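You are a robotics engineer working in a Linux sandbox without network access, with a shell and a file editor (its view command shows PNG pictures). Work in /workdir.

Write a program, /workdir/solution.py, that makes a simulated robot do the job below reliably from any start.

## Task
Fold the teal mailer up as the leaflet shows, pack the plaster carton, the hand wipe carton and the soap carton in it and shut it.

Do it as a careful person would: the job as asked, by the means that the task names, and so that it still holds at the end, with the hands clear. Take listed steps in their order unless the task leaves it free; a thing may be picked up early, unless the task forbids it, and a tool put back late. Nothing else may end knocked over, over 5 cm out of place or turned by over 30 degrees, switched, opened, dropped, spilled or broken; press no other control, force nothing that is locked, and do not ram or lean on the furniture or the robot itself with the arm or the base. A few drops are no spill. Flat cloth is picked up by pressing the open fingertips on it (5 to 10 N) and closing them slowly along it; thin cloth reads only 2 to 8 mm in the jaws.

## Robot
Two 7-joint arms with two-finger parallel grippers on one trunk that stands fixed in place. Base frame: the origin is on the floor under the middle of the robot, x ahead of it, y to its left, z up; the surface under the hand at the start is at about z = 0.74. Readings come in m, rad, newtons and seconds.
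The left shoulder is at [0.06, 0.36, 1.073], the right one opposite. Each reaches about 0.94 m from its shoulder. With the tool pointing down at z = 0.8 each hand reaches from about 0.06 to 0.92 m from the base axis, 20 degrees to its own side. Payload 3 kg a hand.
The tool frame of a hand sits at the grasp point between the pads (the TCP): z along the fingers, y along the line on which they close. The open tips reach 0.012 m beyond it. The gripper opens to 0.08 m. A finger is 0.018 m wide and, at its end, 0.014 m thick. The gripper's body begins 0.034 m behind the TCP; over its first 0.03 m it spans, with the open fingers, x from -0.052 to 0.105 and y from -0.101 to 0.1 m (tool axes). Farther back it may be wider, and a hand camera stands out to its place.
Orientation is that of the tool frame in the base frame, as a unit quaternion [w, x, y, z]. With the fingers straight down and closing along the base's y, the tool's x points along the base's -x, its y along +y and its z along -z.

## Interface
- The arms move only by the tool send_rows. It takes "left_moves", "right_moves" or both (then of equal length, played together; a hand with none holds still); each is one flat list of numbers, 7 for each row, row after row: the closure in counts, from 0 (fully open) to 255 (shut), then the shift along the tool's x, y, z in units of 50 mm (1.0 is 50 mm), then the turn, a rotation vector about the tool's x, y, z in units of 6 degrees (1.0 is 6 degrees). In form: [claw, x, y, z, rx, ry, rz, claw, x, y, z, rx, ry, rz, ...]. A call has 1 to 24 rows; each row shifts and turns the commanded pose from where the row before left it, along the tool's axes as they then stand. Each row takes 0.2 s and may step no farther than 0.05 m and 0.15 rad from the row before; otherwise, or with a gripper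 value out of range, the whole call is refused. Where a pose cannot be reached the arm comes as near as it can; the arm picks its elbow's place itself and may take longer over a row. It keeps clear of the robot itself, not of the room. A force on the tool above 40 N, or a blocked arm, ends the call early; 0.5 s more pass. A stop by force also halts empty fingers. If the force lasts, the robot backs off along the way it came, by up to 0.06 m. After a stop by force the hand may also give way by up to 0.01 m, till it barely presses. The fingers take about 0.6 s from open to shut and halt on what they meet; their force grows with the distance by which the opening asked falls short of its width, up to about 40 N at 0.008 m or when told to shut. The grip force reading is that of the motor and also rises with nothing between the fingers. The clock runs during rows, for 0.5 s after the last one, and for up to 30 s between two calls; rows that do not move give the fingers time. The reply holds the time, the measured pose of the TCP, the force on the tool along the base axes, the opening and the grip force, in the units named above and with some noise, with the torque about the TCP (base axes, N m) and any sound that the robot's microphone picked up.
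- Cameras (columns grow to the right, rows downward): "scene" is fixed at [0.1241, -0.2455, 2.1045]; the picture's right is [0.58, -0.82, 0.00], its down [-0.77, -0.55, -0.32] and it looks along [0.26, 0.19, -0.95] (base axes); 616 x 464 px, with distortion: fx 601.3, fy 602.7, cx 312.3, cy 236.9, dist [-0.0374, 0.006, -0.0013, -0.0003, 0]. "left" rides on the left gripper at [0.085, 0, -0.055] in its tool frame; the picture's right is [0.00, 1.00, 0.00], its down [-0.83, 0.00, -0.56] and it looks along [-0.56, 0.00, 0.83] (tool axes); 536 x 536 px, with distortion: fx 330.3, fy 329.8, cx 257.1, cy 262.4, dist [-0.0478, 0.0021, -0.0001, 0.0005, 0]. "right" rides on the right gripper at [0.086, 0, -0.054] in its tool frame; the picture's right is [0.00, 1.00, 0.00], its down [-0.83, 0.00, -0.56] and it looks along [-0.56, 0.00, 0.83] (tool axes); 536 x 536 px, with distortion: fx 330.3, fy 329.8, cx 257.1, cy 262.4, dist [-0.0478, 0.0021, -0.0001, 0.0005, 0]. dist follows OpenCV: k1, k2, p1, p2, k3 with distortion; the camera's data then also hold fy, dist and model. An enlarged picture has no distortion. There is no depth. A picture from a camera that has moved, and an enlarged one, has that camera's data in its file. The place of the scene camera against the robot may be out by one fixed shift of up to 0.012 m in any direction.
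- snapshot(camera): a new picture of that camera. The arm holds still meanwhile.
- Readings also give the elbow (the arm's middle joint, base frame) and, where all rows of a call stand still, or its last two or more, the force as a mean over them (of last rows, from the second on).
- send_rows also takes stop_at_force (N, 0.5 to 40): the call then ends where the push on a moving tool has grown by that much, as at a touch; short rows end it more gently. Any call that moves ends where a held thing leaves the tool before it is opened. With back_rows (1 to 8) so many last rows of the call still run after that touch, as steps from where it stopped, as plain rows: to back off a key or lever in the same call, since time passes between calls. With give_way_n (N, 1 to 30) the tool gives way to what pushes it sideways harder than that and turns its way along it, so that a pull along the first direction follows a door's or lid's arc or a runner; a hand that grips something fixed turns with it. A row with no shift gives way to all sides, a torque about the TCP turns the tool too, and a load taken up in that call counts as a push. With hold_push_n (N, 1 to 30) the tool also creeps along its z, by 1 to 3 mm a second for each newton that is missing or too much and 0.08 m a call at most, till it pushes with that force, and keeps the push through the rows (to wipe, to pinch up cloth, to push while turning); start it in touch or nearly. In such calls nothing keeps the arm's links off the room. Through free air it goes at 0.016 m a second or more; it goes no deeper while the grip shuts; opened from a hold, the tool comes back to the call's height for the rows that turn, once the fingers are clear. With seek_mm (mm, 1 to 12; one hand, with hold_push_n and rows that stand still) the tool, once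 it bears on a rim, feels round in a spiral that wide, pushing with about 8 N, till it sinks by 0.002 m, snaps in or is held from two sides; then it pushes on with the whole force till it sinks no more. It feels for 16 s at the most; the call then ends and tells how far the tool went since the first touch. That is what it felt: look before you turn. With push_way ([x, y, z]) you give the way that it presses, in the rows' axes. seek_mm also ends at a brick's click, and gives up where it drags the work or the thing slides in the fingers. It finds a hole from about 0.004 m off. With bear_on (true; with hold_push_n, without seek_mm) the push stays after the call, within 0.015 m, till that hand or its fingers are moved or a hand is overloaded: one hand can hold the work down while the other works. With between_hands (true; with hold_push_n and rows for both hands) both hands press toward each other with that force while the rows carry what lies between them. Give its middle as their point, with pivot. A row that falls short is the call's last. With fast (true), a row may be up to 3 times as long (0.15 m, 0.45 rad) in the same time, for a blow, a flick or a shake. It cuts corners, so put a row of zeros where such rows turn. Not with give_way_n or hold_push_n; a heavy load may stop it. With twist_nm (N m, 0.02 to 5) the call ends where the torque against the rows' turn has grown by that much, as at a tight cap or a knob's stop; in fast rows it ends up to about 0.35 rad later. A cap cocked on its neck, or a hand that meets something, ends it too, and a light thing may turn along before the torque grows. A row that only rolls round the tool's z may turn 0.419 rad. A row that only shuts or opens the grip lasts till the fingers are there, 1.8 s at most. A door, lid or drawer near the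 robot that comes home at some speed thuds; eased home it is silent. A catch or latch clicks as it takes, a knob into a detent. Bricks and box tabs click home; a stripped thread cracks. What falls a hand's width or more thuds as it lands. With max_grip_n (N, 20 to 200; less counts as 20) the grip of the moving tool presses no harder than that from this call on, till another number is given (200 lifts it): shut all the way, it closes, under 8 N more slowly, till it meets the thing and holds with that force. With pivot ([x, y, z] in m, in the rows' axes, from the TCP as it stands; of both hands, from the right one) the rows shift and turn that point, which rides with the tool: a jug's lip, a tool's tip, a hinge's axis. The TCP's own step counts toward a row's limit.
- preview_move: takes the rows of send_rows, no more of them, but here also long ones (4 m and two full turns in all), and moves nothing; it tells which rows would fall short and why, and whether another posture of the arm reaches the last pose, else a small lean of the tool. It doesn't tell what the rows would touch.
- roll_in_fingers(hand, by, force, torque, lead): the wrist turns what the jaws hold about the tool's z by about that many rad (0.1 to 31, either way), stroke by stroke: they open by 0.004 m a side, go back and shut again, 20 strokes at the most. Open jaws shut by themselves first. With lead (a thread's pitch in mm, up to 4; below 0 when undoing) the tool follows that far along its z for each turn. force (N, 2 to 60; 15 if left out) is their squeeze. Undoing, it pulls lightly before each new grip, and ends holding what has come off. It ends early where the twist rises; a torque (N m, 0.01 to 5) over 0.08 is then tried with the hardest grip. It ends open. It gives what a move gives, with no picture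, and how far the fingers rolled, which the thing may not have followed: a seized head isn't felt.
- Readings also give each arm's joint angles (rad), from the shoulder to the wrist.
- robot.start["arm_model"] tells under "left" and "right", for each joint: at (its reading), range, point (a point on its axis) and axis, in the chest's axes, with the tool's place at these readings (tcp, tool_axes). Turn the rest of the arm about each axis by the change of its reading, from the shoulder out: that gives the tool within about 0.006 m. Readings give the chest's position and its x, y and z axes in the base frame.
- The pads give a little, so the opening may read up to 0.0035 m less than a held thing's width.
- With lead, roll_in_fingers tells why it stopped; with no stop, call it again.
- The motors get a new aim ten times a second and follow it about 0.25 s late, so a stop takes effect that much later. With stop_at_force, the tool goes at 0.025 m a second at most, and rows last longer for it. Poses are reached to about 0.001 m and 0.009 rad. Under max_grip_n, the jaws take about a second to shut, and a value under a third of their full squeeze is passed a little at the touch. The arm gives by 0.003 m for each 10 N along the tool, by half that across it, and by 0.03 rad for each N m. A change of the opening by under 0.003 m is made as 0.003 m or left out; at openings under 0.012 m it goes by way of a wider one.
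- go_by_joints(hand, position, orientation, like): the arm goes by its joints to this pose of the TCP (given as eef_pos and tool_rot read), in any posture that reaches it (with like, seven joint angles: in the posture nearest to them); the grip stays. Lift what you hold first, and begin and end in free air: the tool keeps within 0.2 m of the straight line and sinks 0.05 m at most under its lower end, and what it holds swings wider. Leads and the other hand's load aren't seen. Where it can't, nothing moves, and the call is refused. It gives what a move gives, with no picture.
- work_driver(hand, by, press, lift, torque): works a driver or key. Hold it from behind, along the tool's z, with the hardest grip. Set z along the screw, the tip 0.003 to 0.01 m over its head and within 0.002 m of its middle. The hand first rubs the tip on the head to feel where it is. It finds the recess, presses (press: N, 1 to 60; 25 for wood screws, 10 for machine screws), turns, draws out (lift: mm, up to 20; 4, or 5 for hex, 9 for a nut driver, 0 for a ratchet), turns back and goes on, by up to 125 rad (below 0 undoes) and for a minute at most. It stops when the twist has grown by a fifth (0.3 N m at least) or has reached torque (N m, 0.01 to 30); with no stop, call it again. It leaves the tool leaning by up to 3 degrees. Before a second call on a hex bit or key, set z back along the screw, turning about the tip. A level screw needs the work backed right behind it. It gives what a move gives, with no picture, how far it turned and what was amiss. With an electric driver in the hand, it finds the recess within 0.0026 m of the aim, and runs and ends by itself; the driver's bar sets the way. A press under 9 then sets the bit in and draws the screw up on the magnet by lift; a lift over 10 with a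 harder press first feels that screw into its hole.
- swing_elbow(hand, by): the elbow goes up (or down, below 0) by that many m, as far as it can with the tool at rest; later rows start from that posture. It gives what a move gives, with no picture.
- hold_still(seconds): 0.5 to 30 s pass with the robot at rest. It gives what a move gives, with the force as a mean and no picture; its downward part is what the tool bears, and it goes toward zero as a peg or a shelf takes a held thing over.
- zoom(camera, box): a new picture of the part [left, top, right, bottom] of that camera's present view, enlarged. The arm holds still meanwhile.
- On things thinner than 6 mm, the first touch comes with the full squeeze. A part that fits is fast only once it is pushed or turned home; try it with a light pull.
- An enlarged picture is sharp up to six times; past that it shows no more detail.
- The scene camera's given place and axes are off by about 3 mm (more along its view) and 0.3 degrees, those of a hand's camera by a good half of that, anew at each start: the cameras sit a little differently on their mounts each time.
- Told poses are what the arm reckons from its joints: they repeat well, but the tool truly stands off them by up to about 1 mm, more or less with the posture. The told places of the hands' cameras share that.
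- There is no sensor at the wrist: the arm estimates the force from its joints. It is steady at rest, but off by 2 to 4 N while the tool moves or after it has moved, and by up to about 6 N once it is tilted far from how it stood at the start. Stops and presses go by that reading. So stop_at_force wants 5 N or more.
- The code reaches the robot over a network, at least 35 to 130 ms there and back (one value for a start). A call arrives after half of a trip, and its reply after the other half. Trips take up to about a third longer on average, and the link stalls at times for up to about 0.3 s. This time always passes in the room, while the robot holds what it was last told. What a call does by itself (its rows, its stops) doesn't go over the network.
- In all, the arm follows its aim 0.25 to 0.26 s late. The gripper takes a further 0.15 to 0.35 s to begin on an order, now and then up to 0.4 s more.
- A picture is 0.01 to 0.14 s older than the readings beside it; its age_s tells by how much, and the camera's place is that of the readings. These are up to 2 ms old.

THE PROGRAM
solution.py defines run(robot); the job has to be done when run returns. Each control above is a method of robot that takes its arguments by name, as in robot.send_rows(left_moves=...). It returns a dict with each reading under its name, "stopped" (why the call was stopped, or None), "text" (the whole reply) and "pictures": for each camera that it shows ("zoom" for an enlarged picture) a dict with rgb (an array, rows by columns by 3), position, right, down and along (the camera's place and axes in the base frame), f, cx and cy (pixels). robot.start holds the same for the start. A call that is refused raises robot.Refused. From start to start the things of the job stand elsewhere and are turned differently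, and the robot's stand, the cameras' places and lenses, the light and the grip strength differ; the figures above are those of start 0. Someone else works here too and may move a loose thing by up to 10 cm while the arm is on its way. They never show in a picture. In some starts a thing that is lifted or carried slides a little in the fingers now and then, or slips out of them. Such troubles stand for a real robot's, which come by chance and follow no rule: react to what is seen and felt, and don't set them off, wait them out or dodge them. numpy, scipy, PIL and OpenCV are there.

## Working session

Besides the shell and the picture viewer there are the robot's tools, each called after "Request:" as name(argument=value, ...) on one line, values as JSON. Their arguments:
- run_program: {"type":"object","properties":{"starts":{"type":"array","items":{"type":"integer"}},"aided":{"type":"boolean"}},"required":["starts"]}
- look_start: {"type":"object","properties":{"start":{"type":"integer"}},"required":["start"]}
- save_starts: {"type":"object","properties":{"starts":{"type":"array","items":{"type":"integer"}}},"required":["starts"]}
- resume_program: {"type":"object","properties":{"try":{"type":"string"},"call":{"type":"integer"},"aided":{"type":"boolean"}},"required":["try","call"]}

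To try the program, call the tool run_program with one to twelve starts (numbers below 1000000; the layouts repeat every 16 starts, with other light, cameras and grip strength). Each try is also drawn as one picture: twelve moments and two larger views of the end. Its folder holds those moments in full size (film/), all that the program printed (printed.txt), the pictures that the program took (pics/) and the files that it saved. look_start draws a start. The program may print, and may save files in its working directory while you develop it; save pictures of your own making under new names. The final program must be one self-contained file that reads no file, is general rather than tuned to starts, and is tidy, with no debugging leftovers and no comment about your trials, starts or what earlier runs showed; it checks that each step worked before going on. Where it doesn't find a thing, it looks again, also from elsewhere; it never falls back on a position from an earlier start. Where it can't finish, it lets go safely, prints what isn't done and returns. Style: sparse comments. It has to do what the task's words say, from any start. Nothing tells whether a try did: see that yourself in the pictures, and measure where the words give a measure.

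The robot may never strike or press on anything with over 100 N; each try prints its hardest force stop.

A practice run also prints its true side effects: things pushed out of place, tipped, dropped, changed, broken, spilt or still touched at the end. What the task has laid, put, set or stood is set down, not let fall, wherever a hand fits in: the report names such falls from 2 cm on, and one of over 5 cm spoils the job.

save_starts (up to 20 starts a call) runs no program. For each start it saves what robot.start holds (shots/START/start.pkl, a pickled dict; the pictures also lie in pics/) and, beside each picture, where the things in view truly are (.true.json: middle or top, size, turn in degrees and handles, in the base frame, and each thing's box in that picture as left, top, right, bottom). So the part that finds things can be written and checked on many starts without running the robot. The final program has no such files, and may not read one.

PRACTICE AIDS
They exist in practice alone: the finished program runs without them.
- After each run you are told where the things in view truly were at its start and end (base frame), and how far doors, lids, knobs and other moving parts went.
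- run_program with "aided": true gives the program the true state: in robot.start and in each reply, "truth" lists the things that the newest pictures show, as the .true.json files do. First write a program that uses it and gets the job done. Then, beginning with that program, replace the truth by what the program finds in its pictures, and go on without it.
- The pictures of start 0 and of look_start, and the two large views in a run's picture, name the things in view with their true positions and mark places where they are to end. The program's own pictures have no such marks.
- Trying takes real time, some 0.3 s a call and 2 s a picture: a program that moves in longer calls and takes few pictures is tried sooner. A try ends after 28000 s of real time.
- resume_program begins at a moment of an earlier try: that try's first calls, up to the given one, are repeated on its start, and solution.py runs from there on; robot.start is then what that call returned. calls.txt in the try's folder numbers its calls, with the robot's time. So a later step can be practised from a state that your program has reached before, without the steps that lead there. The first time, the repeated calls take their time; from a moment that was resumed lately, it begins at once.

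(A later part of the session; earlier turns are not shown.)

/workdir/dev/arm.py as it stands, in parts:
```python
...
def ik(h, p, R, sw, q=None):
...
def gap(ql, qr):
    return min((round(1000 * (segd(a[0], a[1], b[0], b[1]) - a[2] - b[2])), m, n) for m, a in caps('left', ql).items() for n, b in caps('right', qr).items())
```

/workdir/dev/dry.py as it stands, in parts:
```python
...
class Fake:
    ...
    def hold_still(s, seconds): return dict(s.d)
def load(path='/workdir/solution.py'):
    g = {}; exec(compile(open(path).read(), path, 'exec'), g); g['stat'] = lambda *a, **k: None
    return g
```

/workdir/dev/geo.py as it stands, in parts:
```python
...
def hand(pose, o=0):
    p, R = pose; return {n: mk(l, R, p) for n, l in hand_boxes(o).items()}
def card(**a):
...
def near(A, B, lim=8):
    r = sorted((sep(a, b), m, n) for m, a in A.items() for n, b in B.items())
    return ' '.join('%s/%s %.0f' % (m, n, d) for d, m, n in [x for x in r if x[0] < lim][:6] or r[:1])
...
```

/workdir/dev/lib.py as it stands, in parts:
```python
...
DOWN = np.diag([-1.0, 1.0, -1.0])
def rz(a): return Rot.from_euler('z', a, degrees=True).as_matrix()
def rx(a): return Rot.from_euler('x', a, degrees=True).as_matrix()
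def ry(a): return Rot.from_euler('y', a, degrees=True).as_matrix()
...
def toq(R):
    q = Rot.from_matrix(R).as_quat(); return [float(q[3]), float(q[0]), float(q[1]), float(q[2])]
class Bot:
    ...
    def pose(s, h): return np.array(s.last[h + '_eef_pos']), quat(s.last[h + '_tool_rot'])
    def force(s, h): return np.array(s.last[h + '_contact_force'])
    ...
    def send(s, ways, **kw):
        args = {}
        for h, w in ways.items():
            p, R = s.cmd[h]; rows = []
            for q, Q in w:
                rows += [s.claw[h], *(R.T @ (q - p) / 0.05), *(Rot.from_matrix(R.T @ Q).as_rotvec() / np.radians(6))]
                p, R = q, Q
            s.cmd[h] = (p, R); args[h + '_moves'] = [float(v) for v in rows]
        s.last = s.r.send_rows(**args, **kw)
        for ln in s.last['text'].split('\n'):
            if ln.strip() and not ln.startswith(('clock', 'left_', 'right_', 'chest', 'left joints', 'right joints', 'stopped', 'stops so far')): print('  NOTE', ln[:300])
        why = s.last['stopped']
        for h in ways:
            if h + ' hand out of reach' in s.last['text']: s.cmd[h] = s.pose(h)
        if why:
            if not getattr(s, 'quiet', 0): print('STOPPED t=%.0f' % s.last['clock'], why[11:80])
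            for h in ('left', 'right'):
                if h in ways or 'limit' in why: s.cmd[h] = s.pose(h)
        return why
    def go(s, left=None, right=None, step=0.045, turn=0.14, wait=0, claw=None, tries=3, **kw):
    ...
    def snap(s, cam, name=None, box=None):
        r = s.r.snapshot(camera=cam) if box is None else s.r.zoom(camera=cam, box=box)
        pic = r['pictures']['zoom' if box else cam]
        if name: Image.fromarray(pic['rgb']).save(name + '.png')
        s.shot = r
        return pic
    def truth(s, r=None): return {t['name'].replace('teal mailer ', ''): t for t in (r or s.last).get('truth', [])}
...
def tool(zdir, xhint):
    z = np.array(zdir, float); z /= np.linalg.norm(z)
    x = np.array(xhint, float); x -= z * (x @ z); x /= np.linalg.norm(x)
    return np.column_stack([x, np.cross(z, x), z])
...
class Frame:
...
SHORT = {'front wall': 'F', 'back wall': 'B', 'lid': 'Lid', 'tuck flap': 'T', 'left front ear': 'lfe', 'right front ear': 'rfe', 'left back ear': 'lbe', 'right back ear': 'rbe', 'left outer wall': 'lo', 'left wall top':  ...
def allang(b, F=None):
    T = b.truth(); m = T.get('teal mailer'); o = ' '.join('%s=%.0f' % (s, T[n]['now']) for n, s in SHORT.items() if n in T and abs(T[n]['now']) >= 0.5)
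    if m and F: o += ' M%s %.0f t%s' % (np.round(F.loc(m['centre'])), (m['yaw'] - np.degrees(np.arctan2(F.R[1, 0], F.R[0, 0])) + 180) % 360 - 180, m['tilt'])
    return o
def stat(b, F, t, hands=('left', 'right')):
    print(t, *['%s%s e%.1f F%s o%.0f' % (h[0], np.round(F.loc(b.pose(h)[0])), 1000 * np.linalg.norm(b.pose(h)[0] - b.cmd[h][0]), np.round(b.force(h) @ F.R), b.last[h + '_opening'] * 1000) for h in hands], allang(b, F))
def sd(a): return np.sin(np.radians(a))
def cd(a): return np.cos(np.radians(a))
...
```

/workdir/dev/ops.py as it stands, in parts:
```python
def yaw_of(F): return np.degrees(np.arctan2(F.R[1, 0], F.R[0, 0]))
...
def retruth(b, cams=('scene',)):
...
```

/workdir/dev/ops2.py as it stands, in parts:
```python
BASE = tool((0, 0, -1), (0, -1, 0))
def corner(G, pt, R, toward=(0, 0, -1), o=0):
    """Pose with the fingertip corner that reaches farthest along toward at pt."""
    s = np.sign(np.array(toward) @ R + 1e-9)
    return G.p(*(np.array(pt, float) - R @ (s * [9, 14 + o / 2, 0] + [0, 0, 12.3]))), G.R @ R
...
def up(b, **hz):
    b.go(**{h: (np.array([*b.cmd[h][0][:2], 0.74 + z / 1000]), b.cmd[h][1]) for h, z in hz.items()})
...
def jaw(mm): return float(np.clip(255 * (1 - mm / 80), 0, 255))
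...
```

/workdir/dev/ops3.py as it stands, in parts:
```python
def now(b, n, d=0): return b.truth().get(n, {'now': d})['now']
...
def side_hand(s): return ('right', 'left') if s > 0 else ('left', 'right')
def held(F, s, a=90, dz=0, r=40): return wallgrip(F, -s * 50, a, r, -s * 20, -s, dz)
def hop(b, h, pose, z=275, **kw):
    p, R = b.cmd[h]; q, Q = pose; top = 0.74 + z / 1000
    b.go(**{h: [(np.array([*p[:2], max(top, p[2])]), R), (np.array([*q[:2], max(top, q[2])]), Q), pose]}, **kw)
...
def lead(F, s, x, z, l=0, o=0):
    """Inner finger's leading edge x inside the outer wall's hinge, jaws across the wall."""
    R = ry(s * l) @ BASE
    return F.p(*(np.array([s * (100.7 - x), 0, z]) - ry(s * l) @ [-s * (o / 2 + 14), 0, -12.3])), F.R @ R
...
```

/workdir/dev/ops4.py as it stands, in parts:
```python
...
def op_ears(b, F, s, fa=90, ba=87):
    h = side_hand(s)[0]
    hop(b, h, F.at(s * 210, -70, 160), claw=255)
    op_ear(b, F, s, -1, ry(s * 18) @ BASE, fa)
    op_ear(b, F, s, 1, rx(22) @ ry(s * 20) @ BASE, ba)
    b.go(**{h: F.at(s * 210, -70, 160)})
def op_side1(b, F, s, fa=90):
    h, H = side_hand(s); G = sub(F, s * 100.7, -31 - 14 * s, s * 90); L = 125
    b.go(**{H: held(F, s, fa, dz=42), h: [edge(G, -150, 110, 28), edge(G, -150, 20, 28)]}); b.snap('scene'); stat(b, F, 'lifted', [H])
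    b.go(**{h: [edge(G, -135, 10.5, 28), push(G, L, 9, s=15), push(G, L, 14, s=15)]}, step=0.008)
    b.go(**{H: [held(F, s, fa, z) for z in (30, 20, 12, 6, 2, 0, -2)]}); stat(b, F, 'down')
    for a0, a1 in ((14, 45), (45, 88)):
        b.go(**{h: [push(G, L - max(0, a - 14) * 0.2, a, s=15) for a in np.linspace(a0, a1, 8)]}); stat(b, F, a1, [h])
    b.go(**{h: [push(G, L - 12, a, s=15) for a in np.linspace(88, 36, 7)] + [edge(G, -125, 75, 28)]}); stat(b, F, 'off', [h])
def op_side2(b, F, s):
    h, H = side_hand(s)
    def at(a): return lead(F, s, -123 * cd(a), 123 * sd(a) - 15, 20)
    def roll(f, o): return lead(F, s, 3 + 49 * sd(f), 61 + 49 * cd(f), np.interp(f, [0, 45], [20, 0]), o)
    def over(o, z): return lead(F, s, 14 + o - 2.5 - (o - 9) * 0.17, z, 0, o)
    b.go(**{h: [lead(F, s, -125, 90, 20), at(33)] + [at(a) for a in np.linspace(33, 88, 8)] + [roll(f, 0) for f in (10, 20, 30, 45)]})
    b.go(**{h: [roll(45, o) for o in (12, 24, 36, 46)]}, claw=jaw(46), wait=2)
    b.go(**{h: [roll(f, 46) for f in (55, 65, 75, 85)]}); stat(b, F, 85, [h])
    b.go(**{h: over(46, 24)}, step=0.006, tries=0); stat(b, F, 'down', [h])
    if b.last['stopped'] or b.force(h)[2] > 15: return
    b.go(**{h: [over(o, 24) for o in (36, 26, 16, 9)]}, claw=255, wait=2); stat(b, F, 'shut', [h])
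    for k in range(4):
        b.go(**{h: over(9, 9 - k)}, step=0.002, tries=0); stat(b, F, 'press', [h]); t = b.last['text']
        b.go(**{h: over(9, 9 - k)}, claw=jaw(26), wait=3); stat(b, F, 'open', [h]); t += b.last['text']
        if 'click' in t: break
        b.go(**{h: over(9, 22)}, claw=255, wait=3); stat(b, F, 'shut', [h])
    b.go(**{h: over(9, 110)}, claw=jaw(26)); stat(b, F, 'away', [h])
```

```bash
cd /workdir
cat >> dev/ops4.py <<'E'
LIKE = [-1.5, 0.8, 1.8, 2.4, -0.9, 1.05, 0.9]
def home(b, h):
    p = np.array([0.5, 0.25 if h == 'left' else -0.3, 1.02])
    b.last = b.r.go_by_joints(hand=h, position=list(p), orientation=toq(DOWN), like=LIKE); b.cmd[h] = (p, DOWN); sw(b)
def sw(b):
    o = []
    for h, s in (('left', 1), ('right', -1)):
        S = np.array([0.06, s * 0.36, 1.073]); p, R = b.pose(h); n = p - 0.207 * R[:, 2] - S; n /= np.linalg.norm(n); u = np.array([0, 0, 1.]) - n * n[2]; e = np.array(b.last[h + '_elbow']) - S
        o += [round(np.degrees(np.arctan2(e @ np.cross(u, n) * s, e @ u))), np.round(b.last[h + '_joint angles'], 1)]
    print('  sw', *o)
E
cat > dev/e25.py <<'E'
def run(robot):
    b = Bot(robot); up(b, right=275); home(b, 'left'); home(b, 'right')
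    F = retruth(b); H = 'right'; a = 87.4
    hop(b, H, held(F, -1, a, r=110), z=200, claw=jaw(40)); b.go(**{H: held(F, -1, a)}, step=0.02)
    b.go(**{H: held(F, -1, a)}, claw=255, wait=3); b.go(**{H: held(F, -1, a, dz=-3)}, step=0.002); b.snap('scene')
    op_ears(b, F, -1, a, a); sw(b); op_side1(b, F, -1, a); sw(b); op_side2(b, F, -1); b.snap('scene'); sw(b)
E
python3 - <<'E'
import re
s=open('/workdir/dev/lib.py').read()
s=s.replace("""            if h + ' hand out of reach' in s.last['text']: s.cmd[h] = s.pose(h)""","""            if h + ' hand out of reach' in s.last['text']:
                s.cmd[h] = s.pose(h); s.nshort = getattr(s, 'nshort', 0) + 1
                if s.nshort > 1: raise SystemExit('out of reach')""")
s=s.replace("""    T = b.truth(); m = T.get('teal mailer'); o = ' '.join('%s=%.0f' % (s, T[n]['now']) for n, s in SHORT.items() if n in T and abs(T[n]['now']) >= 0.5)""","""    T = b.truth(); m = T.get('teal mailer'); old = b.__dict__.setdefault('old', {}); new = {s: T[n]['now'] for n, s in SHORT.items() if n in T and abs(T[n]['now'] - old.get(s, 0)) >= 1.5}
    old.update(new); o = ' '.join('%s=%.0f' % x for x in new.items())""")
open('/workdir/dev/lib.py','w').write(s)
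E
dev/mk.sh ops.py ops2.py ops3.py ops4.py e25.py
```

```text
(no output)
```

Request:
resume_program(try="059_start13", call=170, aided=true)

```text
start 13: the program ran to its end; ended at 385 s after 48 calls; force stops 2, the hardest at 40 N; side effects: refill box front is still touched; picture: runs/060_start13/film.png
truly, at the start (base frame, m): teal mailer middle [0.502, -0.188, 0.741], turned -4.0 degrees; plaster carton middle [0.44, -0.409, 0.748], turned 51.0 degrees; teal mailer inside top [0.502, -0.184, 0.743], turned -4.0 degrees; hand wipe carton middle [0.551, -0.38, 0.748], turned -34.0 degrees; soap carton middle [0.475, 0.255, 0.748], turned -96.0 degrees; teal mailer front wall middle [0.496, -0.276, 0.741], turned to 0.0 degrees (shut 90.0, open 0.0); teal mailer tuck flap middle [0.519, 0.068, 0.741], turned to -0.0 degrees (shut 90.0, open 0.0); teal mailer left front ear middle [0.373, -0.267, 0.741], turned to -0.0 degrees (shut 90.0, open 0.0); teal mailer lid middle [0.513, -0.014, 0.741], turned to -0.0 degrees (shut 90.0, open 0.0); teal mailer left lid wing middle [0.403, -0.006, 0.741], turned to 0.0 degrees (shut 90.0, open 0.0); teal mailer right front ear middle [0.619, -0.283, 0.741], turned to -0.0 degrees (shut 90.0, open 0.0); teal mailer back wall middle [0.508, -0.1, 0.741], turned to -0.0 degrees (shut 90.0, open 0.0); teal mailer right lid wing middle [0.624, -0.02, 0.741], turned to 0.0 degrees (shut 90.0, open 0.0); teal mailer left back ear middle [0.384, -0.094, 0.741], turned to 0.0 degrees (shut 90.0, open 0.0); teal mailer left outer wall middle [0.372, -0.18, 0.741], turned to -0.0 degrees (shut 90.0, open 0.0); teal mailer left wall top middle [0.34, -0.178, 0.741], turned to -0.0 degrees (shut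 90.0, open 0.0)
truly, at the end (base frame, m): teal mailer middle [0.526, -0.059, 0.748], turned -90.0 degrees; plaster carton middle [0.44, -0.409, 0.748], turned 51.0 degrees; teal mailer inside top [0.53, -0.059, 0.749], turned -90.0 degrees; hand wipe carton middle [0.551, -0.38, 0.748], turned -34.0 degrees; soap carton middle [0.42, 0.33, 0.748], turned -180.0 degrees; teal mailer left wall top middle [0.527, 0.035, 0.812], turned to 73.4 degrees (shut 90.0, open 0.0); teal mailer front wall middle [0.466, -0.06, 0.776], turned to 87.9 degrees (shut 90.0, open 0.0); teal mailer right front ear middle [0.492, -0.158, 0.77], turned to 89.5 degrees (shut 90.0, open 0.0); teal mailer right inner wall middle [0.526, -0.154, 0.773], turned to 97.2 degrees (shut 90.0, open 0.0); teal mailer left inner wall middle [0.527, 0.033, 0.785], turned to 105.6 degrees (shut 90.0, open 0.0); teal mailer left outer wall middle [0.527, 0.04, 0.783], turned to 89.7 degrees (shut 90.0, open 0.0); teal mailer right wall top middle [0.525, -0.16, 0.8], turned to 82.0 degrees (shut 90.0, open 0.0); teal mailer right outer wall middle [0.526, -0.161, 0.771], turned to 89.5 degrees (shut 90.0, open 0.0); teal mailer left back ear middle [0.561, 0.037, 0.782], turned to 89.5 degrees (shut 90.0, open 0.0); teal mailer left front ear middle [0.493, 0.037, 0.782], turned to 89.5 degrees (shut 90.0, open 0.0); teal mailer left lid wing middle [0.616, 0.045, 0.864], turned to 0.4 degrees (shut 90.0, open 0.0)
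truly, parts that move: teal mailer front wall turns from 90 (shut) to 0 (open) degrees: 0 at the start, 0 to 88.5 on the way, 87.9 at the end; teal mailer tuck flap turns from 90 (shut) to 0 (open) degrees: -0 at the start, -0 to 53 on the way, 46.2 at the end; teal mailer left front ear turns from 90 (shut) to 0 (open) degrees: -0 at the start, -5.1 to 149.9 on the way, 89.5 at the end; teal mailer lid turns from 90 (shut) to 0 (open) degrees: -0 at the start, -27.4 to -0 on the way, -26.6 at the end; teal mailer left lid wing turns from 90 (shut) to 0 (open) degrees: 0 at the start, -2.6 to 0.4 on the way, 0.4 at the end; teal mailer right front ear turns from 90 (shut) to 0 (open) degrees: -0 at the start, -0 to 89.5 on the way, 89.5 at the end; teal mailer back wall turns from 90 (shut) to 0 (open) degrees: -0 at the start, -0 to 89.8 on the way, 87.4 at the end; teal mailer right lid wing turns from 90 (shut) to 0 (open) degrees: 0 at the start, 0 to 0.7 on the way, 0.7 at the end
 2.4 -0.8  1.2  0.8] 47 [-1.7  0.8  1.9  2.4 -0.8  1.2  0.8]
150 l[-78. -29.  49.] e0.4 F[-3.  2.  2.] o0 F=88 B=88 lfe=150 rfe=90 rbe=90 ro=90 rt=83 ri=97 M[0. 1. 2.] -0 t0
off l[-139.  -46.  118.] e1.0 F[ 1.  1. -0.] o0 lfe=86 M[-1. -0.  2.] -0 t0
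150 l[-77.  25.  48.] e1.4 F[-2. -2.  0.] o0 B=90 lbe=151 M[-1. -0.  2.] -0 t1
off l[-140.   40.  117.] e1.2 F[-0. -0. -0.] o0 lbe=87 M[-1. -0.  3.] -0 t1
  sw 30 [-1.1  0.5  1.5  2.5 -0.8  0.7  1. ] 70 [-1.   1.2  1.1  2.4 -1.6  0.7 -0.2]
lifted r[ 50. -62.  83.] e0.7 F[-0.  0. -2.] o3  M[ 0. -1. 44.] -0 t1
down l[-230.  -30.   25.] e0.7 F[-1.  0. -1.] o0 r[ 50. -62.  41.] e2.0 F[0. 0. 1.] o3 lo=8 lt=4 li=4 M[ 0. -1.  2.] -0 t1
45 l[-194.  -30.   80.] e1.2 F[-3.  2.  0.] o0 lo=31 lt=14 li=13 M[ 0. -0.  2.] -0 t1
88 l[-120.  -30.  105.] e0.8 F[-2.  0.  0.] o0 lfe=89 lbe=89 lo=83 lt=6 li=6 M[ 0. -0.  2.] -0 t1
off l[-240.  -30.   83.] e1.0 F[ 2.  2. -1.] o0 lfe=86 lo=38 lt=1 li=1 M[ 0. -0.  2.] -0 t1
  sw 68 [-1.2  1.2  1.2  2.4 -1.2  0.7 -0.7] 70 [-1.   1.2  1.1  2.4 -1.6  0.7 -0.2]
85 l[-86.  -0.  78.] e0.8 F[0. 1. 5.] o46 lfe=90 lo=90 lt=74 li=12 M[ 0. -0.  2.] -0 t0
down l[-86.  -1.  37.] e1.2 F[0. 1. 5.] o46 lt=99 li=40 M[ 0. -0.  1.] -0 t0
shut l[-98.  -1.  37.] e1.6 F[ 1. -1.  2.] o9 lt=70 li=110 M[-1. -0.  1.] -0 t0
STOPPED t=361 row 8 (left hand): the force on the tool passed its limit at 40 N (th
press l[-98.  -0.  37.] e0.0 F[ 2. -1.  1.] o9  M[0. 1. 2.] -0 t0
STOPPED t=362 row 3 (left hand): the force on the tool passed its limit at 40 N (th
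open l[-98.   1.  28.] e6.8 F[-3. -1. 19.] o26 lt=78 li=91 M[-1. -0.  1.] -0 t0
shut l[-99.  -0.  33.] e1.7 F[-1.  1. -4.] o9 lt=71 li=110 M[-2. -0.  4.] 1 t1
press l[-98.   0.  29.] e9.0 F[-5. -4. 22.] o9  M[-1. -0.  2.] -0 t0
open l[-98.   0.  29.] e9.1 F[-0. -1.  1.] o26 lt=73 li=106 M[-1. -0.  2.] -0 t0
shut l[-99.   0.  33.] e1.2 F[-2.  1. -2.] o9  M[-2. -0.  3.] 1 t1
press l[-98.   0.  30.] e10.6 F[-6. -4. 28.] o9  M[-1. -0.  1.] -0 t0
open l[-98.   0.  30.] e10.6 F[ 0. -0.  1.] o26 lt=75 M[-1. -0.  2.] -0 t0
shut l[-99.   0.  33.] e0.8 F[ 1.  1. -0.] o9  M[-1. -0.  2.] -0 t0
press l[-98.   0.  33.] e14.6 F[-7. -6. 35.] o9 lt=76 li=104 M[-1. -0.  2.] -0 t0
open l[-98.   1.  33.] e14.6 F[ 0. -0.  0.] o26 li=102 M[-1. -0.  2.] -0 t0
shut l[-99.   0.  33.] e1.2 F[0. 0. 1.] o9  M[-1. -0.  2.] -0 t0
away l[-98.  -0. 121.] e1.1 F[-1.  0.  0.] o26 lt=73 li=106 M[-4. -0.  8.] 1 t3
  sw 35 [-0.4  0.7  1.   2.1 -0.8  0.8  1.1] 70 [-1.   1.2  1.1  2.4 -1.6  0.7 -0.2]
```

```bash
cd /workdir
sed -n '200,220p' runs/060_start13/calls.txt | tr '\n' ';'
python3 - <<'E'
s=open('/workdir/dev/ops4.py').read()
i=s.index("    b.go(**{h: over(46, 24)}"); j=s.index("LIKE =")
s=s[:i]+'''    b.go(**{h: over(46, 24)}, step=0.006, tries=0); stat(b, F, 'down', [h])
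    if b.last['stopped'] or b.force(h)[2] > 15: return
    op_click(b, F, s)
def op_click(b, F, s):
    h, H = side_hand(s)
    def over(o, z): return lead(F, s, 14 + o - 2.5 - (o - 9) * 0.17, z, 0, o)
    b.go(**{h: over(46, 17.5)}, step=0.003)
    for k in range(3):
        b.go(**{h: [over(o, 17.5) for o in ((36, 26, 16, 9) if k == 0 else (9,))]}, claw=255, wait=3); stat(b, F, 'shut', [h])
        b.go(**{h: over(9, 11)}, step=0.002, tries=0); stat(b, F, 'press', [h]); t = b.last['text']
        b.go(**{h: over(9, 8)}, claw=jaw(26), step=0.0005); stat(b, F, 'open', [h]); t += b.last['text']
        if 'click' in t: break
        b.go(**{h: over(9, 17.5)}, step=0.004)
    b.go(**{h: over(9, 110)}); stat(b, F, 'away', [h])
'''+s[j:]+'''
def wingpose(F, s, e, X, N, o):
    """Front finger's inner tip corner X outside the wing's hinge and N in front of the lid."""
    u = np.array([0, cd(e), sd(e)]); n = np.array([0, -sd(e), cd(e)])
    p = np.array([s * (89.5 + X + 12.3), 61.6, 59.4]) + 70 * u + (N - o / 2) * n
    return F.p(*p), F.R @ tool((-s, 0, 0), u)
def op_wing(b, F, s, e):
    h = side_hand(s)[0]
    def at(X, N, o=46): return wingpose(F, s, e, X, N, o)
    hop(b, h, at(90, -30), z=200, claw=jaw(46)); b.go(**{h: at(36, -30)}, step=0.02); b.snap('scene'); sw(b)
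    for way in (((36, -14), (36, 0), (34, 12), (29, 24)), ((20, 31), (10, 33), (2, 33)), ((-8, 33), (-18, 32), (-27, 30))):
        b.go(**{h: [at(*w) for w in way]}, step=0.008); stat(b, F, way[-1], [h])
    b.go(**{h: [at(-30, 26, 34), at(-33, 21, 22)]}, claw=jaw(22), step=0.004, wait=3); b.last = b.r.hold_still(seconds=4); stat(b, F, 'crack', [h])
    b.go(**{h: at(-28, 32)}, claw=jaw(46), step=0.004, wait=1); b.go(**{h: [at(-15, 36), at(5, 36), at(70, 36)]}, step=0.015); stat(b, F, 'off', [h])
def grab_front(b, F, s, a=87.4):
    H = side_hand(s)[1]
    hop(b, H, held(F, s, a, r=110), z=200, claw=jaw(40)); b.go(**{H: held(F, s, a)}, step=0.02)
    b.go(**{H: held(F, s, a)}, claw=255, wait=3); b.go(**{H: held(F, s, a, dz=-2)}, step=0.002)
def drop_front(b, F, s, a=87.4):
    H = side_hand(s)[1]
    b.go(**{H: held(F, s, a)}, claw=jaw(40), wait=3); b.go(**{H: held(F, s, a, r=120)})
def pack(b, h, name, F, x, z):
    b.snap('scene'); t = b.truth(b.shot)[name]; az = yaw_of(F) - 90; a = (t['yaw'] - az + 90) % 180 - 90 + az; to = F.p(x, 6, 0)
    def at(p, z, a): return np.array([p[0], p[1], 0.74 + z / 1000]), tool((0, 0, -1), (cd(a), sd(a), 0))
    hop(b, h, at(t['centre'], 70, a), z=150, claw=0); b.go(**{h: at(t['centre'], 16, a)}, step=0.025)
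    b.go(**{h: at(t['centre'], 16, a)}, claw=255, wait=3); o = b.last[h + '_opening'] * 1000
    b.go(**{h: [at(t['centre'], 110, a), at(F.p(x, -20, 0), 110, az), at(to, 90, az), at(to, z + 12, az)]}); b.go(**{h: at(to, z, az)}, step=0.006)
    b.go(**{h: at(to, z, az)}, claw=jaw(o + 12), wait=3); b.go(**{h: [at(to, 90, az), at(F.p(x * 4, -40, 0), 150, az)]}); stat(b, F, name, [h])
'''
open('/workdir/dev/ops4.py','w').write(s)
E
cat > dev/e26.py <<'E'
def run(robot):
    b = Bot(robot); F = retruth(b); b.cmd['right'] = (b.cmd['right'][0] - [0, 0, 0.002], b.cmd['right'][1]); b.claw['right'] = 255; b.claw['left'] = jaw(46)
    op_click(b, F, -1); b.snap('scene')
    op_wing(b, F, -1, 87.4 + now(b, 'lid', -26)); hop(b, 'left', F.at(-300, -70, 200), z=200)
    drop_front(b, F, -1); hop(b, 'right', F.at(280, -70, 200), z=200); F = retruth(b)
    grab_front(b, F, 1); b.snap('scene'); op_wing(b, F, 1, 87.4 + now(b, 'lid', -26)); hop(b, 'right', F.at(280, -70, 200), z=200); b.snap('scene')
E
dev/mk.sh ops.py ops2.py ops3.py ops4.py e26.py; cd dev; cat > d2.py <<'E'
from dry import load
from arm import *
g = load(); globals().update({k: v for k, v in g.items() if k not in ('ik','sw') and k[:2] != '__'})
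F = Frame((0.526, -0.062), -90)
for s in (-1, 1):
  h, H = side_hand(s)
  for w in (0, 20, 45, 70):
    for P in (wingpose(F, s, 62, 90, -30, 46), wingpose(F, s, 62, -33, 21, 22)):
        q, e, m = ik(h, *P, w); print(s, w, q.round(2), e.round(3), 'j%d %.2f' % (m.argmin() + 1, m.min()), end=' ')
    print()
E
python3 d2.py
```

```text
200 354.8 s send_rows;201 356.7 s send_rows;202 358.5 s send_rows;203 360.8 s send_rows;204 361.8 s send_rows;205 362.9 s send_rows;206 364.3 s send_rows;207 365.6 s send_rows;208 367.6 s send_rows;209 369.8 s send_rows;210 371.2 s send_rows;211 373.4 s send_rows;212 375.9 s send_rows;213 377.2 s send_rows;214 379.4 s send_rows;215 382.2 s send_rows;216 383.6 s send_rows;217 384.7 s send_rows;218 384.7 s snapshot;-1 0 [0.04 0.91 0.   1.71 1.61 1.55 1.01] 0.0 j2 0.82 -1 0 [0.28 0.76 0.   1.89 1.82 1.44 0.96] 0.0 j2 0.96 
-1 20 [-0.3   0.96  0.41  1.72  1.35  1.31  1.03] 0.0 j2 0.76 -1 20 [-0.13  0.84  0.46  1.88  1.59  1.18  0.93] 0.0 j2 0.89 
-1 45 [-0.64  1.17  0.83  1.74  0.99  1.02  1.14] 0.0 j2 0.56 -1 45 [-0.49  1.07  0.9   1.89  1.27  0.86  0.98] 0.0 j2 0.65 
-1 70 [-0.87  1.47  1.11  1.79  0.52  0.8   1.37] 0.0 j2 0.25 -1 70 [-0.71  1.4   1.17  1.94  0.83  0.57  1.17] 0.0 j2 0.32 
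1 0 [-0.18  0.92  0.    1.67  1.42  1.66  1.03] 0.0 j2 0.80 1 0 [0.04 0.73 0.   1.96 1.61 1.55 0.94] 0.0 j2 1.00 
1 20 [-0.52  0.98  0.41  1.69  1.16  1.43  1.08] 0.0 j2 0.75 1 20 [-0.39  0.8   0.48  1.97  1.38  1.29  0.96] 0.0 j2 0.93 
1 45 [-0.85  1.18  0.82  1.72  0.8   1.17  1.23] 0.0 j2 0.55 1 45 [-0.77  1.05  0.91  1.99  1.05  0.97  1.06] 0.0 j2 0.68 
1 70 [-1.08  1.49  1.1   1.76  0.34  0.99  1.48] 0.0 j2 0.24 1 70 [-1.    1.4   1.15  2.05  0.58  0.7   1.32] 0.0 j2 0.33 
```

Request:
resume_program(try="060_start13", call=201, aided=true)

```text
start 13: the program ran to its end; ended at 445 s after 47 calls; force stops 0; side effects: refill box front is still touched; picture: runs/061_start13/film.png
truly, at the start (base frame, m): teal mailer middle [0.502, -0.188, 0.741], turned -4.0 degrees; plaster carton middle [0.44, -0.409, 0.748], turned 51.0 degrees; teal mailer inside top [0.502, -0.184, 0.743], turned -4.0 degrees; hand wipe carton middle [0.551, -0.38, 0.748], turned -34.0 degrees; soap carton middle [0.475, 0.255, 0.748], turned -96.0 degrees; teal mailer front wall middle [0.496, -0.276, 0.741], turned to 0.0 degrees (shut 90.0, open 0.0); teal mailer tuck flap middle [0.519, 0.068, 0.741], turned to -0.0 degrees (shut 90.0, open 0.0); teal mailer left front ear middle [0.373, -0.267, 0.741], turned to -0.0 degrees (shut 90.0, open 0.0); teal mailer lid middle [0.513, -0.014, 0.741], turned to -0.0 degrees (shut 90.0, open 0.0); teal mailer left lid wing middle [0.403, -0.006, 0.741], turned to 0.0 degrees (shut 90.0, open 0.0); teal mailer right front ear middle [0.619, -0.283, 0.741], turned to -0.0 degrees (shut 90.0, open 0.0); teal mailer back wall middle [0.508, -0.1, 0.741], turned to -0.0 degrees (shut 90.0, open 0.0); teal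 mailer right lid wing middle [0.624, -0.02, 0.741], turned to 0.0 degrees (shut 90.0, open 0.0); teal mailer left back ear middle [0.384, -0.094, 0.741], turned to 0.0 degrees (shut 90.0, open 0.0); teal mailer left outer wall middle [0.372, -0.18, 0.741], turned to -0.0 degrees (shut 90.0, open 0.0); teal mailer left wall top middle [0.34, -0.178, 0.741], turned to -0.0 degrees (shut 90.0, open 0.0)
truly, at the end (base frame, m): teal mailer middle [0.526, -0.064, 0.743], turned -89.0 degrees; plaster carton middle [0.44, -0.409, 0.748], turned 51.0 degrees; teal mailer inside top [0.53, -0.064, 0.744], turned -89.0 degrees; hand wipe carton middle [0.551, -0.38, 0.748], turned -34.0 degrees; soap carton middle [0.42, 0.33, 0.748], turned -180.0 degrees; teal mailer front wall middle [0.466, -0.065, 0.77], turned to 88.7 degrees (shut 90.0, open 0.0); teal mailer back wall middle [0.585, -0.064, 0.773], turned to 89.7 degrees (shut 90.0, open 0.0); teal mailer lid middle [0.588, -0.064, 0.859], turned to -4.8 degrees (shut 90.0, open 0.0); teal mailer left lid wing middle [0.583, 0.047, 0.86], turned to 10.9 degrees (shut 90.0, open 0.0); teal mailer right inner wall middle [0.526, -0.158, 0.773], turned to 97.4 degrees (shut 90.0, open 0.0); teal mailer right wall top middle [0.526, -0.162, 0.801], turned to 81.9 degrees (shut 90.0, open 0.0); teal mailer right outer wall middle [0.527, -0.165, 0.772], turned to 89.6 degrees (shut 90.0, open 0.0); teal mailer right back ear middle [0.56, -0.161, 0.771], turned to 89.5 degrees (shut 90.0, open 0.0); teal mailer right lid wing middle [0.568, -0.155, 0.862], turned to 86.2 degrees (shut 90.0, open 0.0); teal mailer tuck flap middle [0.578, -0.064, 0.937], turned to 39.2 degrees (shut 90.0, open 0.0); mailer leaflet middle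 [0.894, -0.063, 0.873], turned -94.0 degrees
truly, parts that move: teal mailer front wall turns from 90 (shut) to 0 (open) degrees: 0 at the start, 0 to 91.3 on the way, 88.7 at the end; teal mailer tuck flap turns from 90 (shut) to 0 (open) degrees: -0 at the start, -0 to 53 on the way, 39.2 at the end; teal mailer left front ear turns from 90 (shut) to 0 (open) degrees: -0 at the start, -5.1 to 149.9 on the way, 89.8 at the end; teal mailer lid turns from 90 (shut) to 0 (open) degrees: -0 at the start, -27.4 to 12.2 on the way, -4.8 at the end; teal mailer left lid wing turns from 90 (shut) to 0 (open) degrees: 0 at the start, -2.6 to 30.7 on the way, 10.9 at the end; teal mailer right front ear turns from 90 (shut) to 0 (open) degrees: -0 at the start, -0 to 89.5 on the way, 89.5 at the end; teal mailer back wall turns from 90 (shut) to 0 (open) degrees: -0 at the start, -0 to 91.3 on the way, 89.7 at the end; teal mailer right lid wing turns from 90 (shut) to 0 (open) degrees: 0 at the start, 0 to 148.2 on the way, 86.2 at the end
shut l[-98.  -0.  32.] e2.3 F[3. 0. 5.] o9 F=88 B=90 Lid=-27 rfe=90 rbe=90 lt=68 li=112 ro=90 rt=82 ri=97 M[-1.  0.  1.] -0 t0
press l[-98.  -0.  32.] e8.7 F[-1. -4. 22.] o9  M[-1.  0.  1.] -0 t0
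open l[-98.   0.  29.] e8.3 F[-1. -5. 21.] o26 lt=74 li=99 M[-1.  0.  1.] -0 t0
shut l[-99.  -1.  30.] e0.7 F[ 3. -1.  1.] o9 lt=70 li=110 M[-2.  0.  1.] -0 t0
press l[-99.  -1.  30.] e6.4 F[-1. -5. 16.] o9  M[-2.  0.  1.] -0 t0
open l[-98.  -0.  29.] e8.6 F[-3. -7. 20.] o26  M[-1.  0.  1.] -0 t0
shut l[-99.  -0.  30.] e0.6 F[ 2. -2.  1.] o9  M[-2.  0.  2.] 1 t0
press l[-99.  -0.  30.] e6.7 F[-4. -6. 18.] o9  M[-2.  0.  1.] -0 t0
  NOTE heard: click, click
open l[-99.   0.  27.] e6.5 F[ 1. -3. 15.] o26 lt=88 li=93 M[-2.  0.  1.] -0 t0
away l[-100.   -0.  122.] e0.9 F[ 1. -0.  0.] o26  M[-1. -1.  2.] -0 t1
  sw 66 [-0.7  1.5  1.1  1.7  0.6  0.8  1.4] 70 [-1.   1.2  1.1  2.4 -1.6  0.7 -0.2]
(29, 24) l[-132.   96.  121.] e0.9 F[-0.  4. -0.] o46 F=91 B=91 lo=90 lw=6 M[-1.  0.  6.] -0 t5
(2, 33) l[-108.   89.  126.] e4.6 F[-10.   4.   4.] o46 Lid=-2 lw=18 M[3. 3. 7.] -2 t4
(-27, 30) l[-82.  93. 125.] e7.8 F[-16.   6.   5.] o46 Lid=10 lw=23 M[10.  7.  7.] -6 t3
crack l[-76.  91. 126.] e7.5 F[-14.   6.   4.] o21 F=89 lw=31 M[12.  7.  6.] -9 t2
off l[-172.   85.  126.] e0.8 F[1. 2. 2.] o46 Lid=2 lw=15 M[ 0. -1.  5.] -0 t3
  sw 47 [-0.3  0.9  0.9  2.2 -1.3  0.3 -0. ] 70 [-1.1  1.5  1.2  1.9  0.4  0.9  1.1]
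(29, 24) r[132.  68. 130.] e1.3 F[ 5.  4. -4.] o45 F=91 Lid=11 T=39 lw=12 rw=10 M[ 1. -1.  6.] -1 t5
(2, 33) r[105.  58. 131.] e1.1 F[ 6.  2. -5.] o45 Lid=4 rw=79 M[-1.  1.  7.] 1 t4
(-27, 30) r[ 75.  60. 131.] e1.5 F[ 6.  0. -4.] o46 F=90 Lid=-5 rw=134 M[-3.  2.  3.] 1 t2
crack r[ 69.  58. 131.] e0.8 F[ 6.  0. -5.] o22 B=90 rw=148 M[-2.  2.  2.] 1 t1
off r[172.  55. 132.] e1.5 F[ 3.  2. -5.] o46 rw=86 M[-1.  1.  3.] 0 t1
```

```bash
cd /workdir
grep -n "" runs/061_start13/calls.txt | sed -n '202,218p' | cut -d: -f2 | tr '\n' ';'
cat >> dev/ops4.py <<'E'
def wingpose(F, s, e, X, N, o, S=66):
    u = np.array([0, cd(e), sd(e)]); n = np.array([0, -sd(e), cd(e)])
    p = np.array([s * (89.5 + X + 12.3), 61.6, 59.4]) + S * u + (N - o / 2) * n
    return F.p(*p), F.R @ tool((-s, 0, 0), u)
def op_wing(b, F, s):
    h = side_hand(s)[0]
    def at(X, N, o=46, e=90): return wingpose(F, s, e, X, N, o)
    hop(b, h, at(90, -32, e=62), z=200, claw=jaw(46)); b.go(**{h: at(36, -32, e=62)}, step=0.02); b.snap('scene')
    b.go(**{h: [at(36, -14, e=e) for e in (62, 70, 80, 90)]}, step=0.012)
    for way in (((36, 0), (34, 12), (29, 26)), ((20, 34), (10, 35), (2, 34)), ((-8, 33), (-18, 32), (-27, 30))):
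        b.go(**{h: [at(*w) for w in way]}, step=0.008); stat(b, F, way[-1], [h])
    b.go(**{h: [at(-30, 25, 32), at(-34, 18, 19)]}, claw=jaw(19), step=0.004, wait=3); b.last = b.r.hold_still(seconds=4); stat(b, F, 'crack', [h])
    b.go(**{h: at(-28, 32)}, claw=jaw(46), step=0.004, wait=1); b.go(**{h: [at(-15, 36), at(5, 36), at(70, 36)]}, step=0.015); stat(b, F, 'off', [h])
def turn_box(b, F, s, goal, a=87.4):
    H = side_hand(s)[1]; c = F.o[:2]; y0 = yaw_of(F); n = 16
    Gs = [Frame(c + (goal.o[:2] - c) * k / n, y0 + (yaw_of(goal) - y0) * k / n) for k in range(1, n + 1)]
    b.go(**{H: [held(G, s, a, dz=2) for G in Gs] + [held(goal, s, a)]}); return goal
def vblock(F, e, S, lam, o=70, out=False, x=0):
    """Front finger's tip on the lid's outer face at S from its hinge; the rear finger is o behind."""
    z = np.array([0, -sd(lam), -cd(lam)]); c = np.array([0, -cd(lam), sd(lam)])
    A = np.array([x, 61.6 + S * cd(e) + 1.5 * sd(e), 59.4 + S * sd(e) - 1.5 * cd(e)])
    return F.p(*(A - (o / 2 + 14 * out) * c - 12.3 * z)), F.R @ rz(3) @ tool(z, (-1, 0, 0))
def backed(F, e, o=70):
    lam = 197 - e - 2 * (e < 145); return vblock(F, e, (o * cd(lam) - 2.5 + 1.5 * sd(e)) / -cd(e), lam, o)
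def ontuck(F, e, T, w, off=0):
    d = e + T; n = np.array([0, sd(d), -cd(d)]); R = rz(-4) @ ry(-2) @ rx(24) @ BASE
    return corner(F, np.array([0, 61.6 + 114.6 * cd(e) + w * cd(d), 59.4 + 114.6 * sd(e) + w * sd(d)]) + (1.5 + off) * n, R, -n)
def op_close(b, F):
    hop(b, 'right', F.at(0, -200, 220), z=220, claw=255); hop(b, 'left', vblock(F, 62, 105, 55, out=True), claw=jaw(70)); b.snap('scene'); sw(b)
    for way in (((70, 105), (80, 105), (90, 104), (100, 102)), ((108, 98), (116, 92), (124, 82))):
        b.go(left=[vblock(F, e, S, 55, out=True) for e, S in way], step=0.012); stat(b, F, way[-1], ['left'])
    b.go(left=[vblock(F, 132, 59, 55), backed(F, 140)], step=0.008); stat(b, F, 140, ['left'])
    b.go(right=[ontuck(F, 140, 30, 34, 50), ontuck(F, 140, 30, 34, 5)]); b.snap('scene')
    for T0, T1 in ((30, 70), (70, 108)):
        b.go(right=[ontuck(F, 140, T, 34) for T in np.linspace(T0, T1, 6)], step=0.006); stat(b, F, T1)
    for way in (((144, 108, 33), (148, 108, 31), (152, 108, 29)), ((156, 107, 26), (159, 103, 24), (162, 99, 22))):
        b.go(left=[backed(F, e) for e, T, w in way for _ in (0,)], right=[ontuck(F, *v) for v in way]); stat(b, F, way[-1])
    b.go(right=ontuck(F, 162, 99, 22, 15), step=0.005); b.go(right=F.at(0, -200, 200)); stat(b, F, 'left it')
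    b.go(left=[backed(F, e) for e in (165, 168, 171, 174, 177, 180, 181)]); b.last = b.r.hold_still(seconds=5); stat(b, F, 'shut', ['left'])
    p, R = b.cmd['left']; b.go(left=(p + F.R @ [0, 0.01, 0.04], R), step=0.005); b.go(left=F.at(0, 250, 250, xh=(-1, 0, 0))); b.snap('scene'); stat(b, F, 'clear', [])
    b.last = b.r.hold_still(seconds=10); stat(b, F, 'later', [])
E
cat > dev/e27.py <<'E'
def run(robot):
    b = Bot(robot); F = retruth(b); b.claw['right'] = 255
    hop(b, 'left', F.at(-300, -70, 200), z=200); drop_front(b, F, -1); hop(b, 'right', F.at(280, -70, 200), z=200); F = retruth(b)
    pack(b, 'right', 'plaster carton', F, -40, 30); pack(b, 'right', 'hand wipe carton', F, 40, 30); hop(b, 'right', F.at(280, -70, 200), z=200); pack(b, 'left', 'soap carton', F, 0, 38)
    F = retruth(b); grab_front(b, F, -1); op_wing(b, F, -1); hop(b, 'left', F.at(-300, -70, 200), z=200)
    drop_front(b, F, -1); hop(b, 'right', F.at(280, -70, 200), z=200); F = retruth(b)
    grab_front(b, F, 1); op_wing(b, F, 1); hop(b, 'right', F.at(280, -70, 200), z=200)
    F = turn_box(b, F, 1, Frame((0.51, -0.03), -20)); drop_front(b, F, 1); hop(b, 'left', F.at(-100, 250, 275, xh=(-1, 0, 0))); b.snap('scene')
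E
dev/mk.sh ops.py ops2.py ops3.py ops4.py e27.py; cd dev; cat > d2.py <<'E'
from dry import load
from arm import *
import geo
g = load(); globals().update({k: v for k, v in g.items() if k not in ('ik','sw') and k[:2] != '__'})
F = Frame((0.51, -0.03), -20)
def loc(P): return F.loc(P[0]), F.R.T @ P[1]
for e, T, L, R in ((62, 40, vblock(F, 62, 105, 55, out=True), None), (100, 40, vblock(F, 100, 102, 55, out=True), None), (140, 40, backed(F, 140), ontuck(F, 140, 40, 34)), (140, 108, backed(F, 140), ontuck(F, 140, 108, 34)), (162, 99, backed(F, 162), ontuck(F, 162, 99, 22)), (180, 90, backed(F, 180), None)):
    C = geo.card(F=87.4, B=87.4, Lid=e - 87.4, T=T, lw=88, rw=88, lfe=90, rfe=90, lbe=90, rbe=90, lo=90, lt=82, li=97, ro=90, rt=82, ri=97); C.update(geo.TABLE)
    hl = geo.hand(loc(L), 70); print(e, T, 'L', geo.near(hl, C, 12))
    if R: hr = geo.hand(loc(R), 0); print('   R', geo.near(hr, C, 12), '| LR', geo.near(hl, hr, 20))
    for w in (20, 50):
        q, er, m = ik('left', *L, w); print('     ', w, q.round(1), er.round(3), 'j%d %.2f' % (m.argmin() + 1, m.min()), end=' ')
        if R: q2, er, m = ik('right', *R, w); print(q2.round(1), 'j%d %.2f' % (m.argmin() + 1, m.min()), gap(q, q2), end='')
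        print()
E
python3 d2.py
```

```text
202 356.8 s snapshot;203 358.0 s send_rows;204 359.9 s send_rows;205 361.3 s send_rows;206 364.3 s send_rows;207 365.5 s send_rows;208 367.2 s send_rows;209 368.6 s send_rows;210 371.1 s send_rows;211 372.3 s send_rows;212 374.3 s send_rows;213 375.6 s send_rows;214 378.6 s send_rows;215 379.9 s send_rows;216 380.0 s snapshot;217 385.2 s send_rows;218 386.3 s send_rows;62 40 L tip-1/Lid -0 tip-1/T 5
      20 [-0.4  0.6  0.7  2.1  0.8  0.9 -0.8] 0.0 j4 0.93 
      50 [-0.9  1.   1.1  2.2  0.1  0.6 -0.3] 0.0 j2 0.73 
100 40 L tip-1/Lid -0 tip-1/T 11
      20 [-0.3  0.6  0.7  2.1  0.9  0.8 -0.8] 0.0 j4 0.91 
      50 [-0.7  1.   1.1  2.2  0.2  0.5 -0.3] 0.0 j2 0.74 
140 40 L tip-1/Lid -0 tip+1/B 2 palm/table 8
   R tip+1/T -0 tip-1/T 0 | LR palm/box 63
      20 [-0.1  0.7  0.6  2.1  1.1  0.7 -0.9] 0.0 j4 0.96 [-0.6  0.4  1.   2.5 -0.6  0.1 -0.3] j4 0.51 (166, 'w6', 'w7')
      50 [-0.6  1.1  1.   2.2  0.3  0.4 -0.4] 0.0 j2 0.67 [-1.   0.9  1.3  2.4 -1.4  0.5  0.2] j4 0.62 (175, 'w6', 'w7')
140 108 L tip-1/Lid -0 tip+1/B 2 palm/table 8
   R tip+1/T 0 tip-1/T 1 | LR palm/box 46
      20 [-0.1  0.7  0.6  2.1  1.1  0.7 -0.9] 0.0 j4 0.96 [-0.4  0.5  0.8  2.5 -0.9  0.  -0.1] j4 0.58 (170, 'w6', 'w7')
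      50 [-0.6  1.1  1.   2.2  0.3  0.4 -0.4] 0.0 j2 0.67 [-0.9  1.   1.2  2.4 -1.5  0.5  0.3] j4 0.66 (172, 'w7', 'w7')
162 99 L tip-1/Lid -0 tip+1/B 1
   R tip+1/T 0 tip-1/T 1 tip+1/F 8 tip-1/F 9 | LR palm/box 20
      20 [-0.   0.6  0.6  2.1  0.6  0.4 -0.4] 0.0 j4 0.90 [-0.4  0.6  0.7  2.4 -1.2  0.   0.2] j6 0.58 (121, 'w6', 'w7')
      50 [-0.6  1.1  1.   2.1 -0.6  0.4  0.4] 0.0 j2 0.67 [-0.8  1.   1.1  2.4 -1.6  0.5  0.3] j4 0.67 (132, 'w7', 'w7')
180 90 L tip-1/Lid -0 tip+1/B 1 tip+1/Lid 7 mid+1/B 7 mid+1/Lid 9
      20 [-0.   0.6  0.6  2.1 -0.1  0.4  0.3] 0.0 j4 0.90 
      50 [-0.5  1.   1.1  2.1 -1.   0.7  0.9] 0.0 j2 0.68 
```

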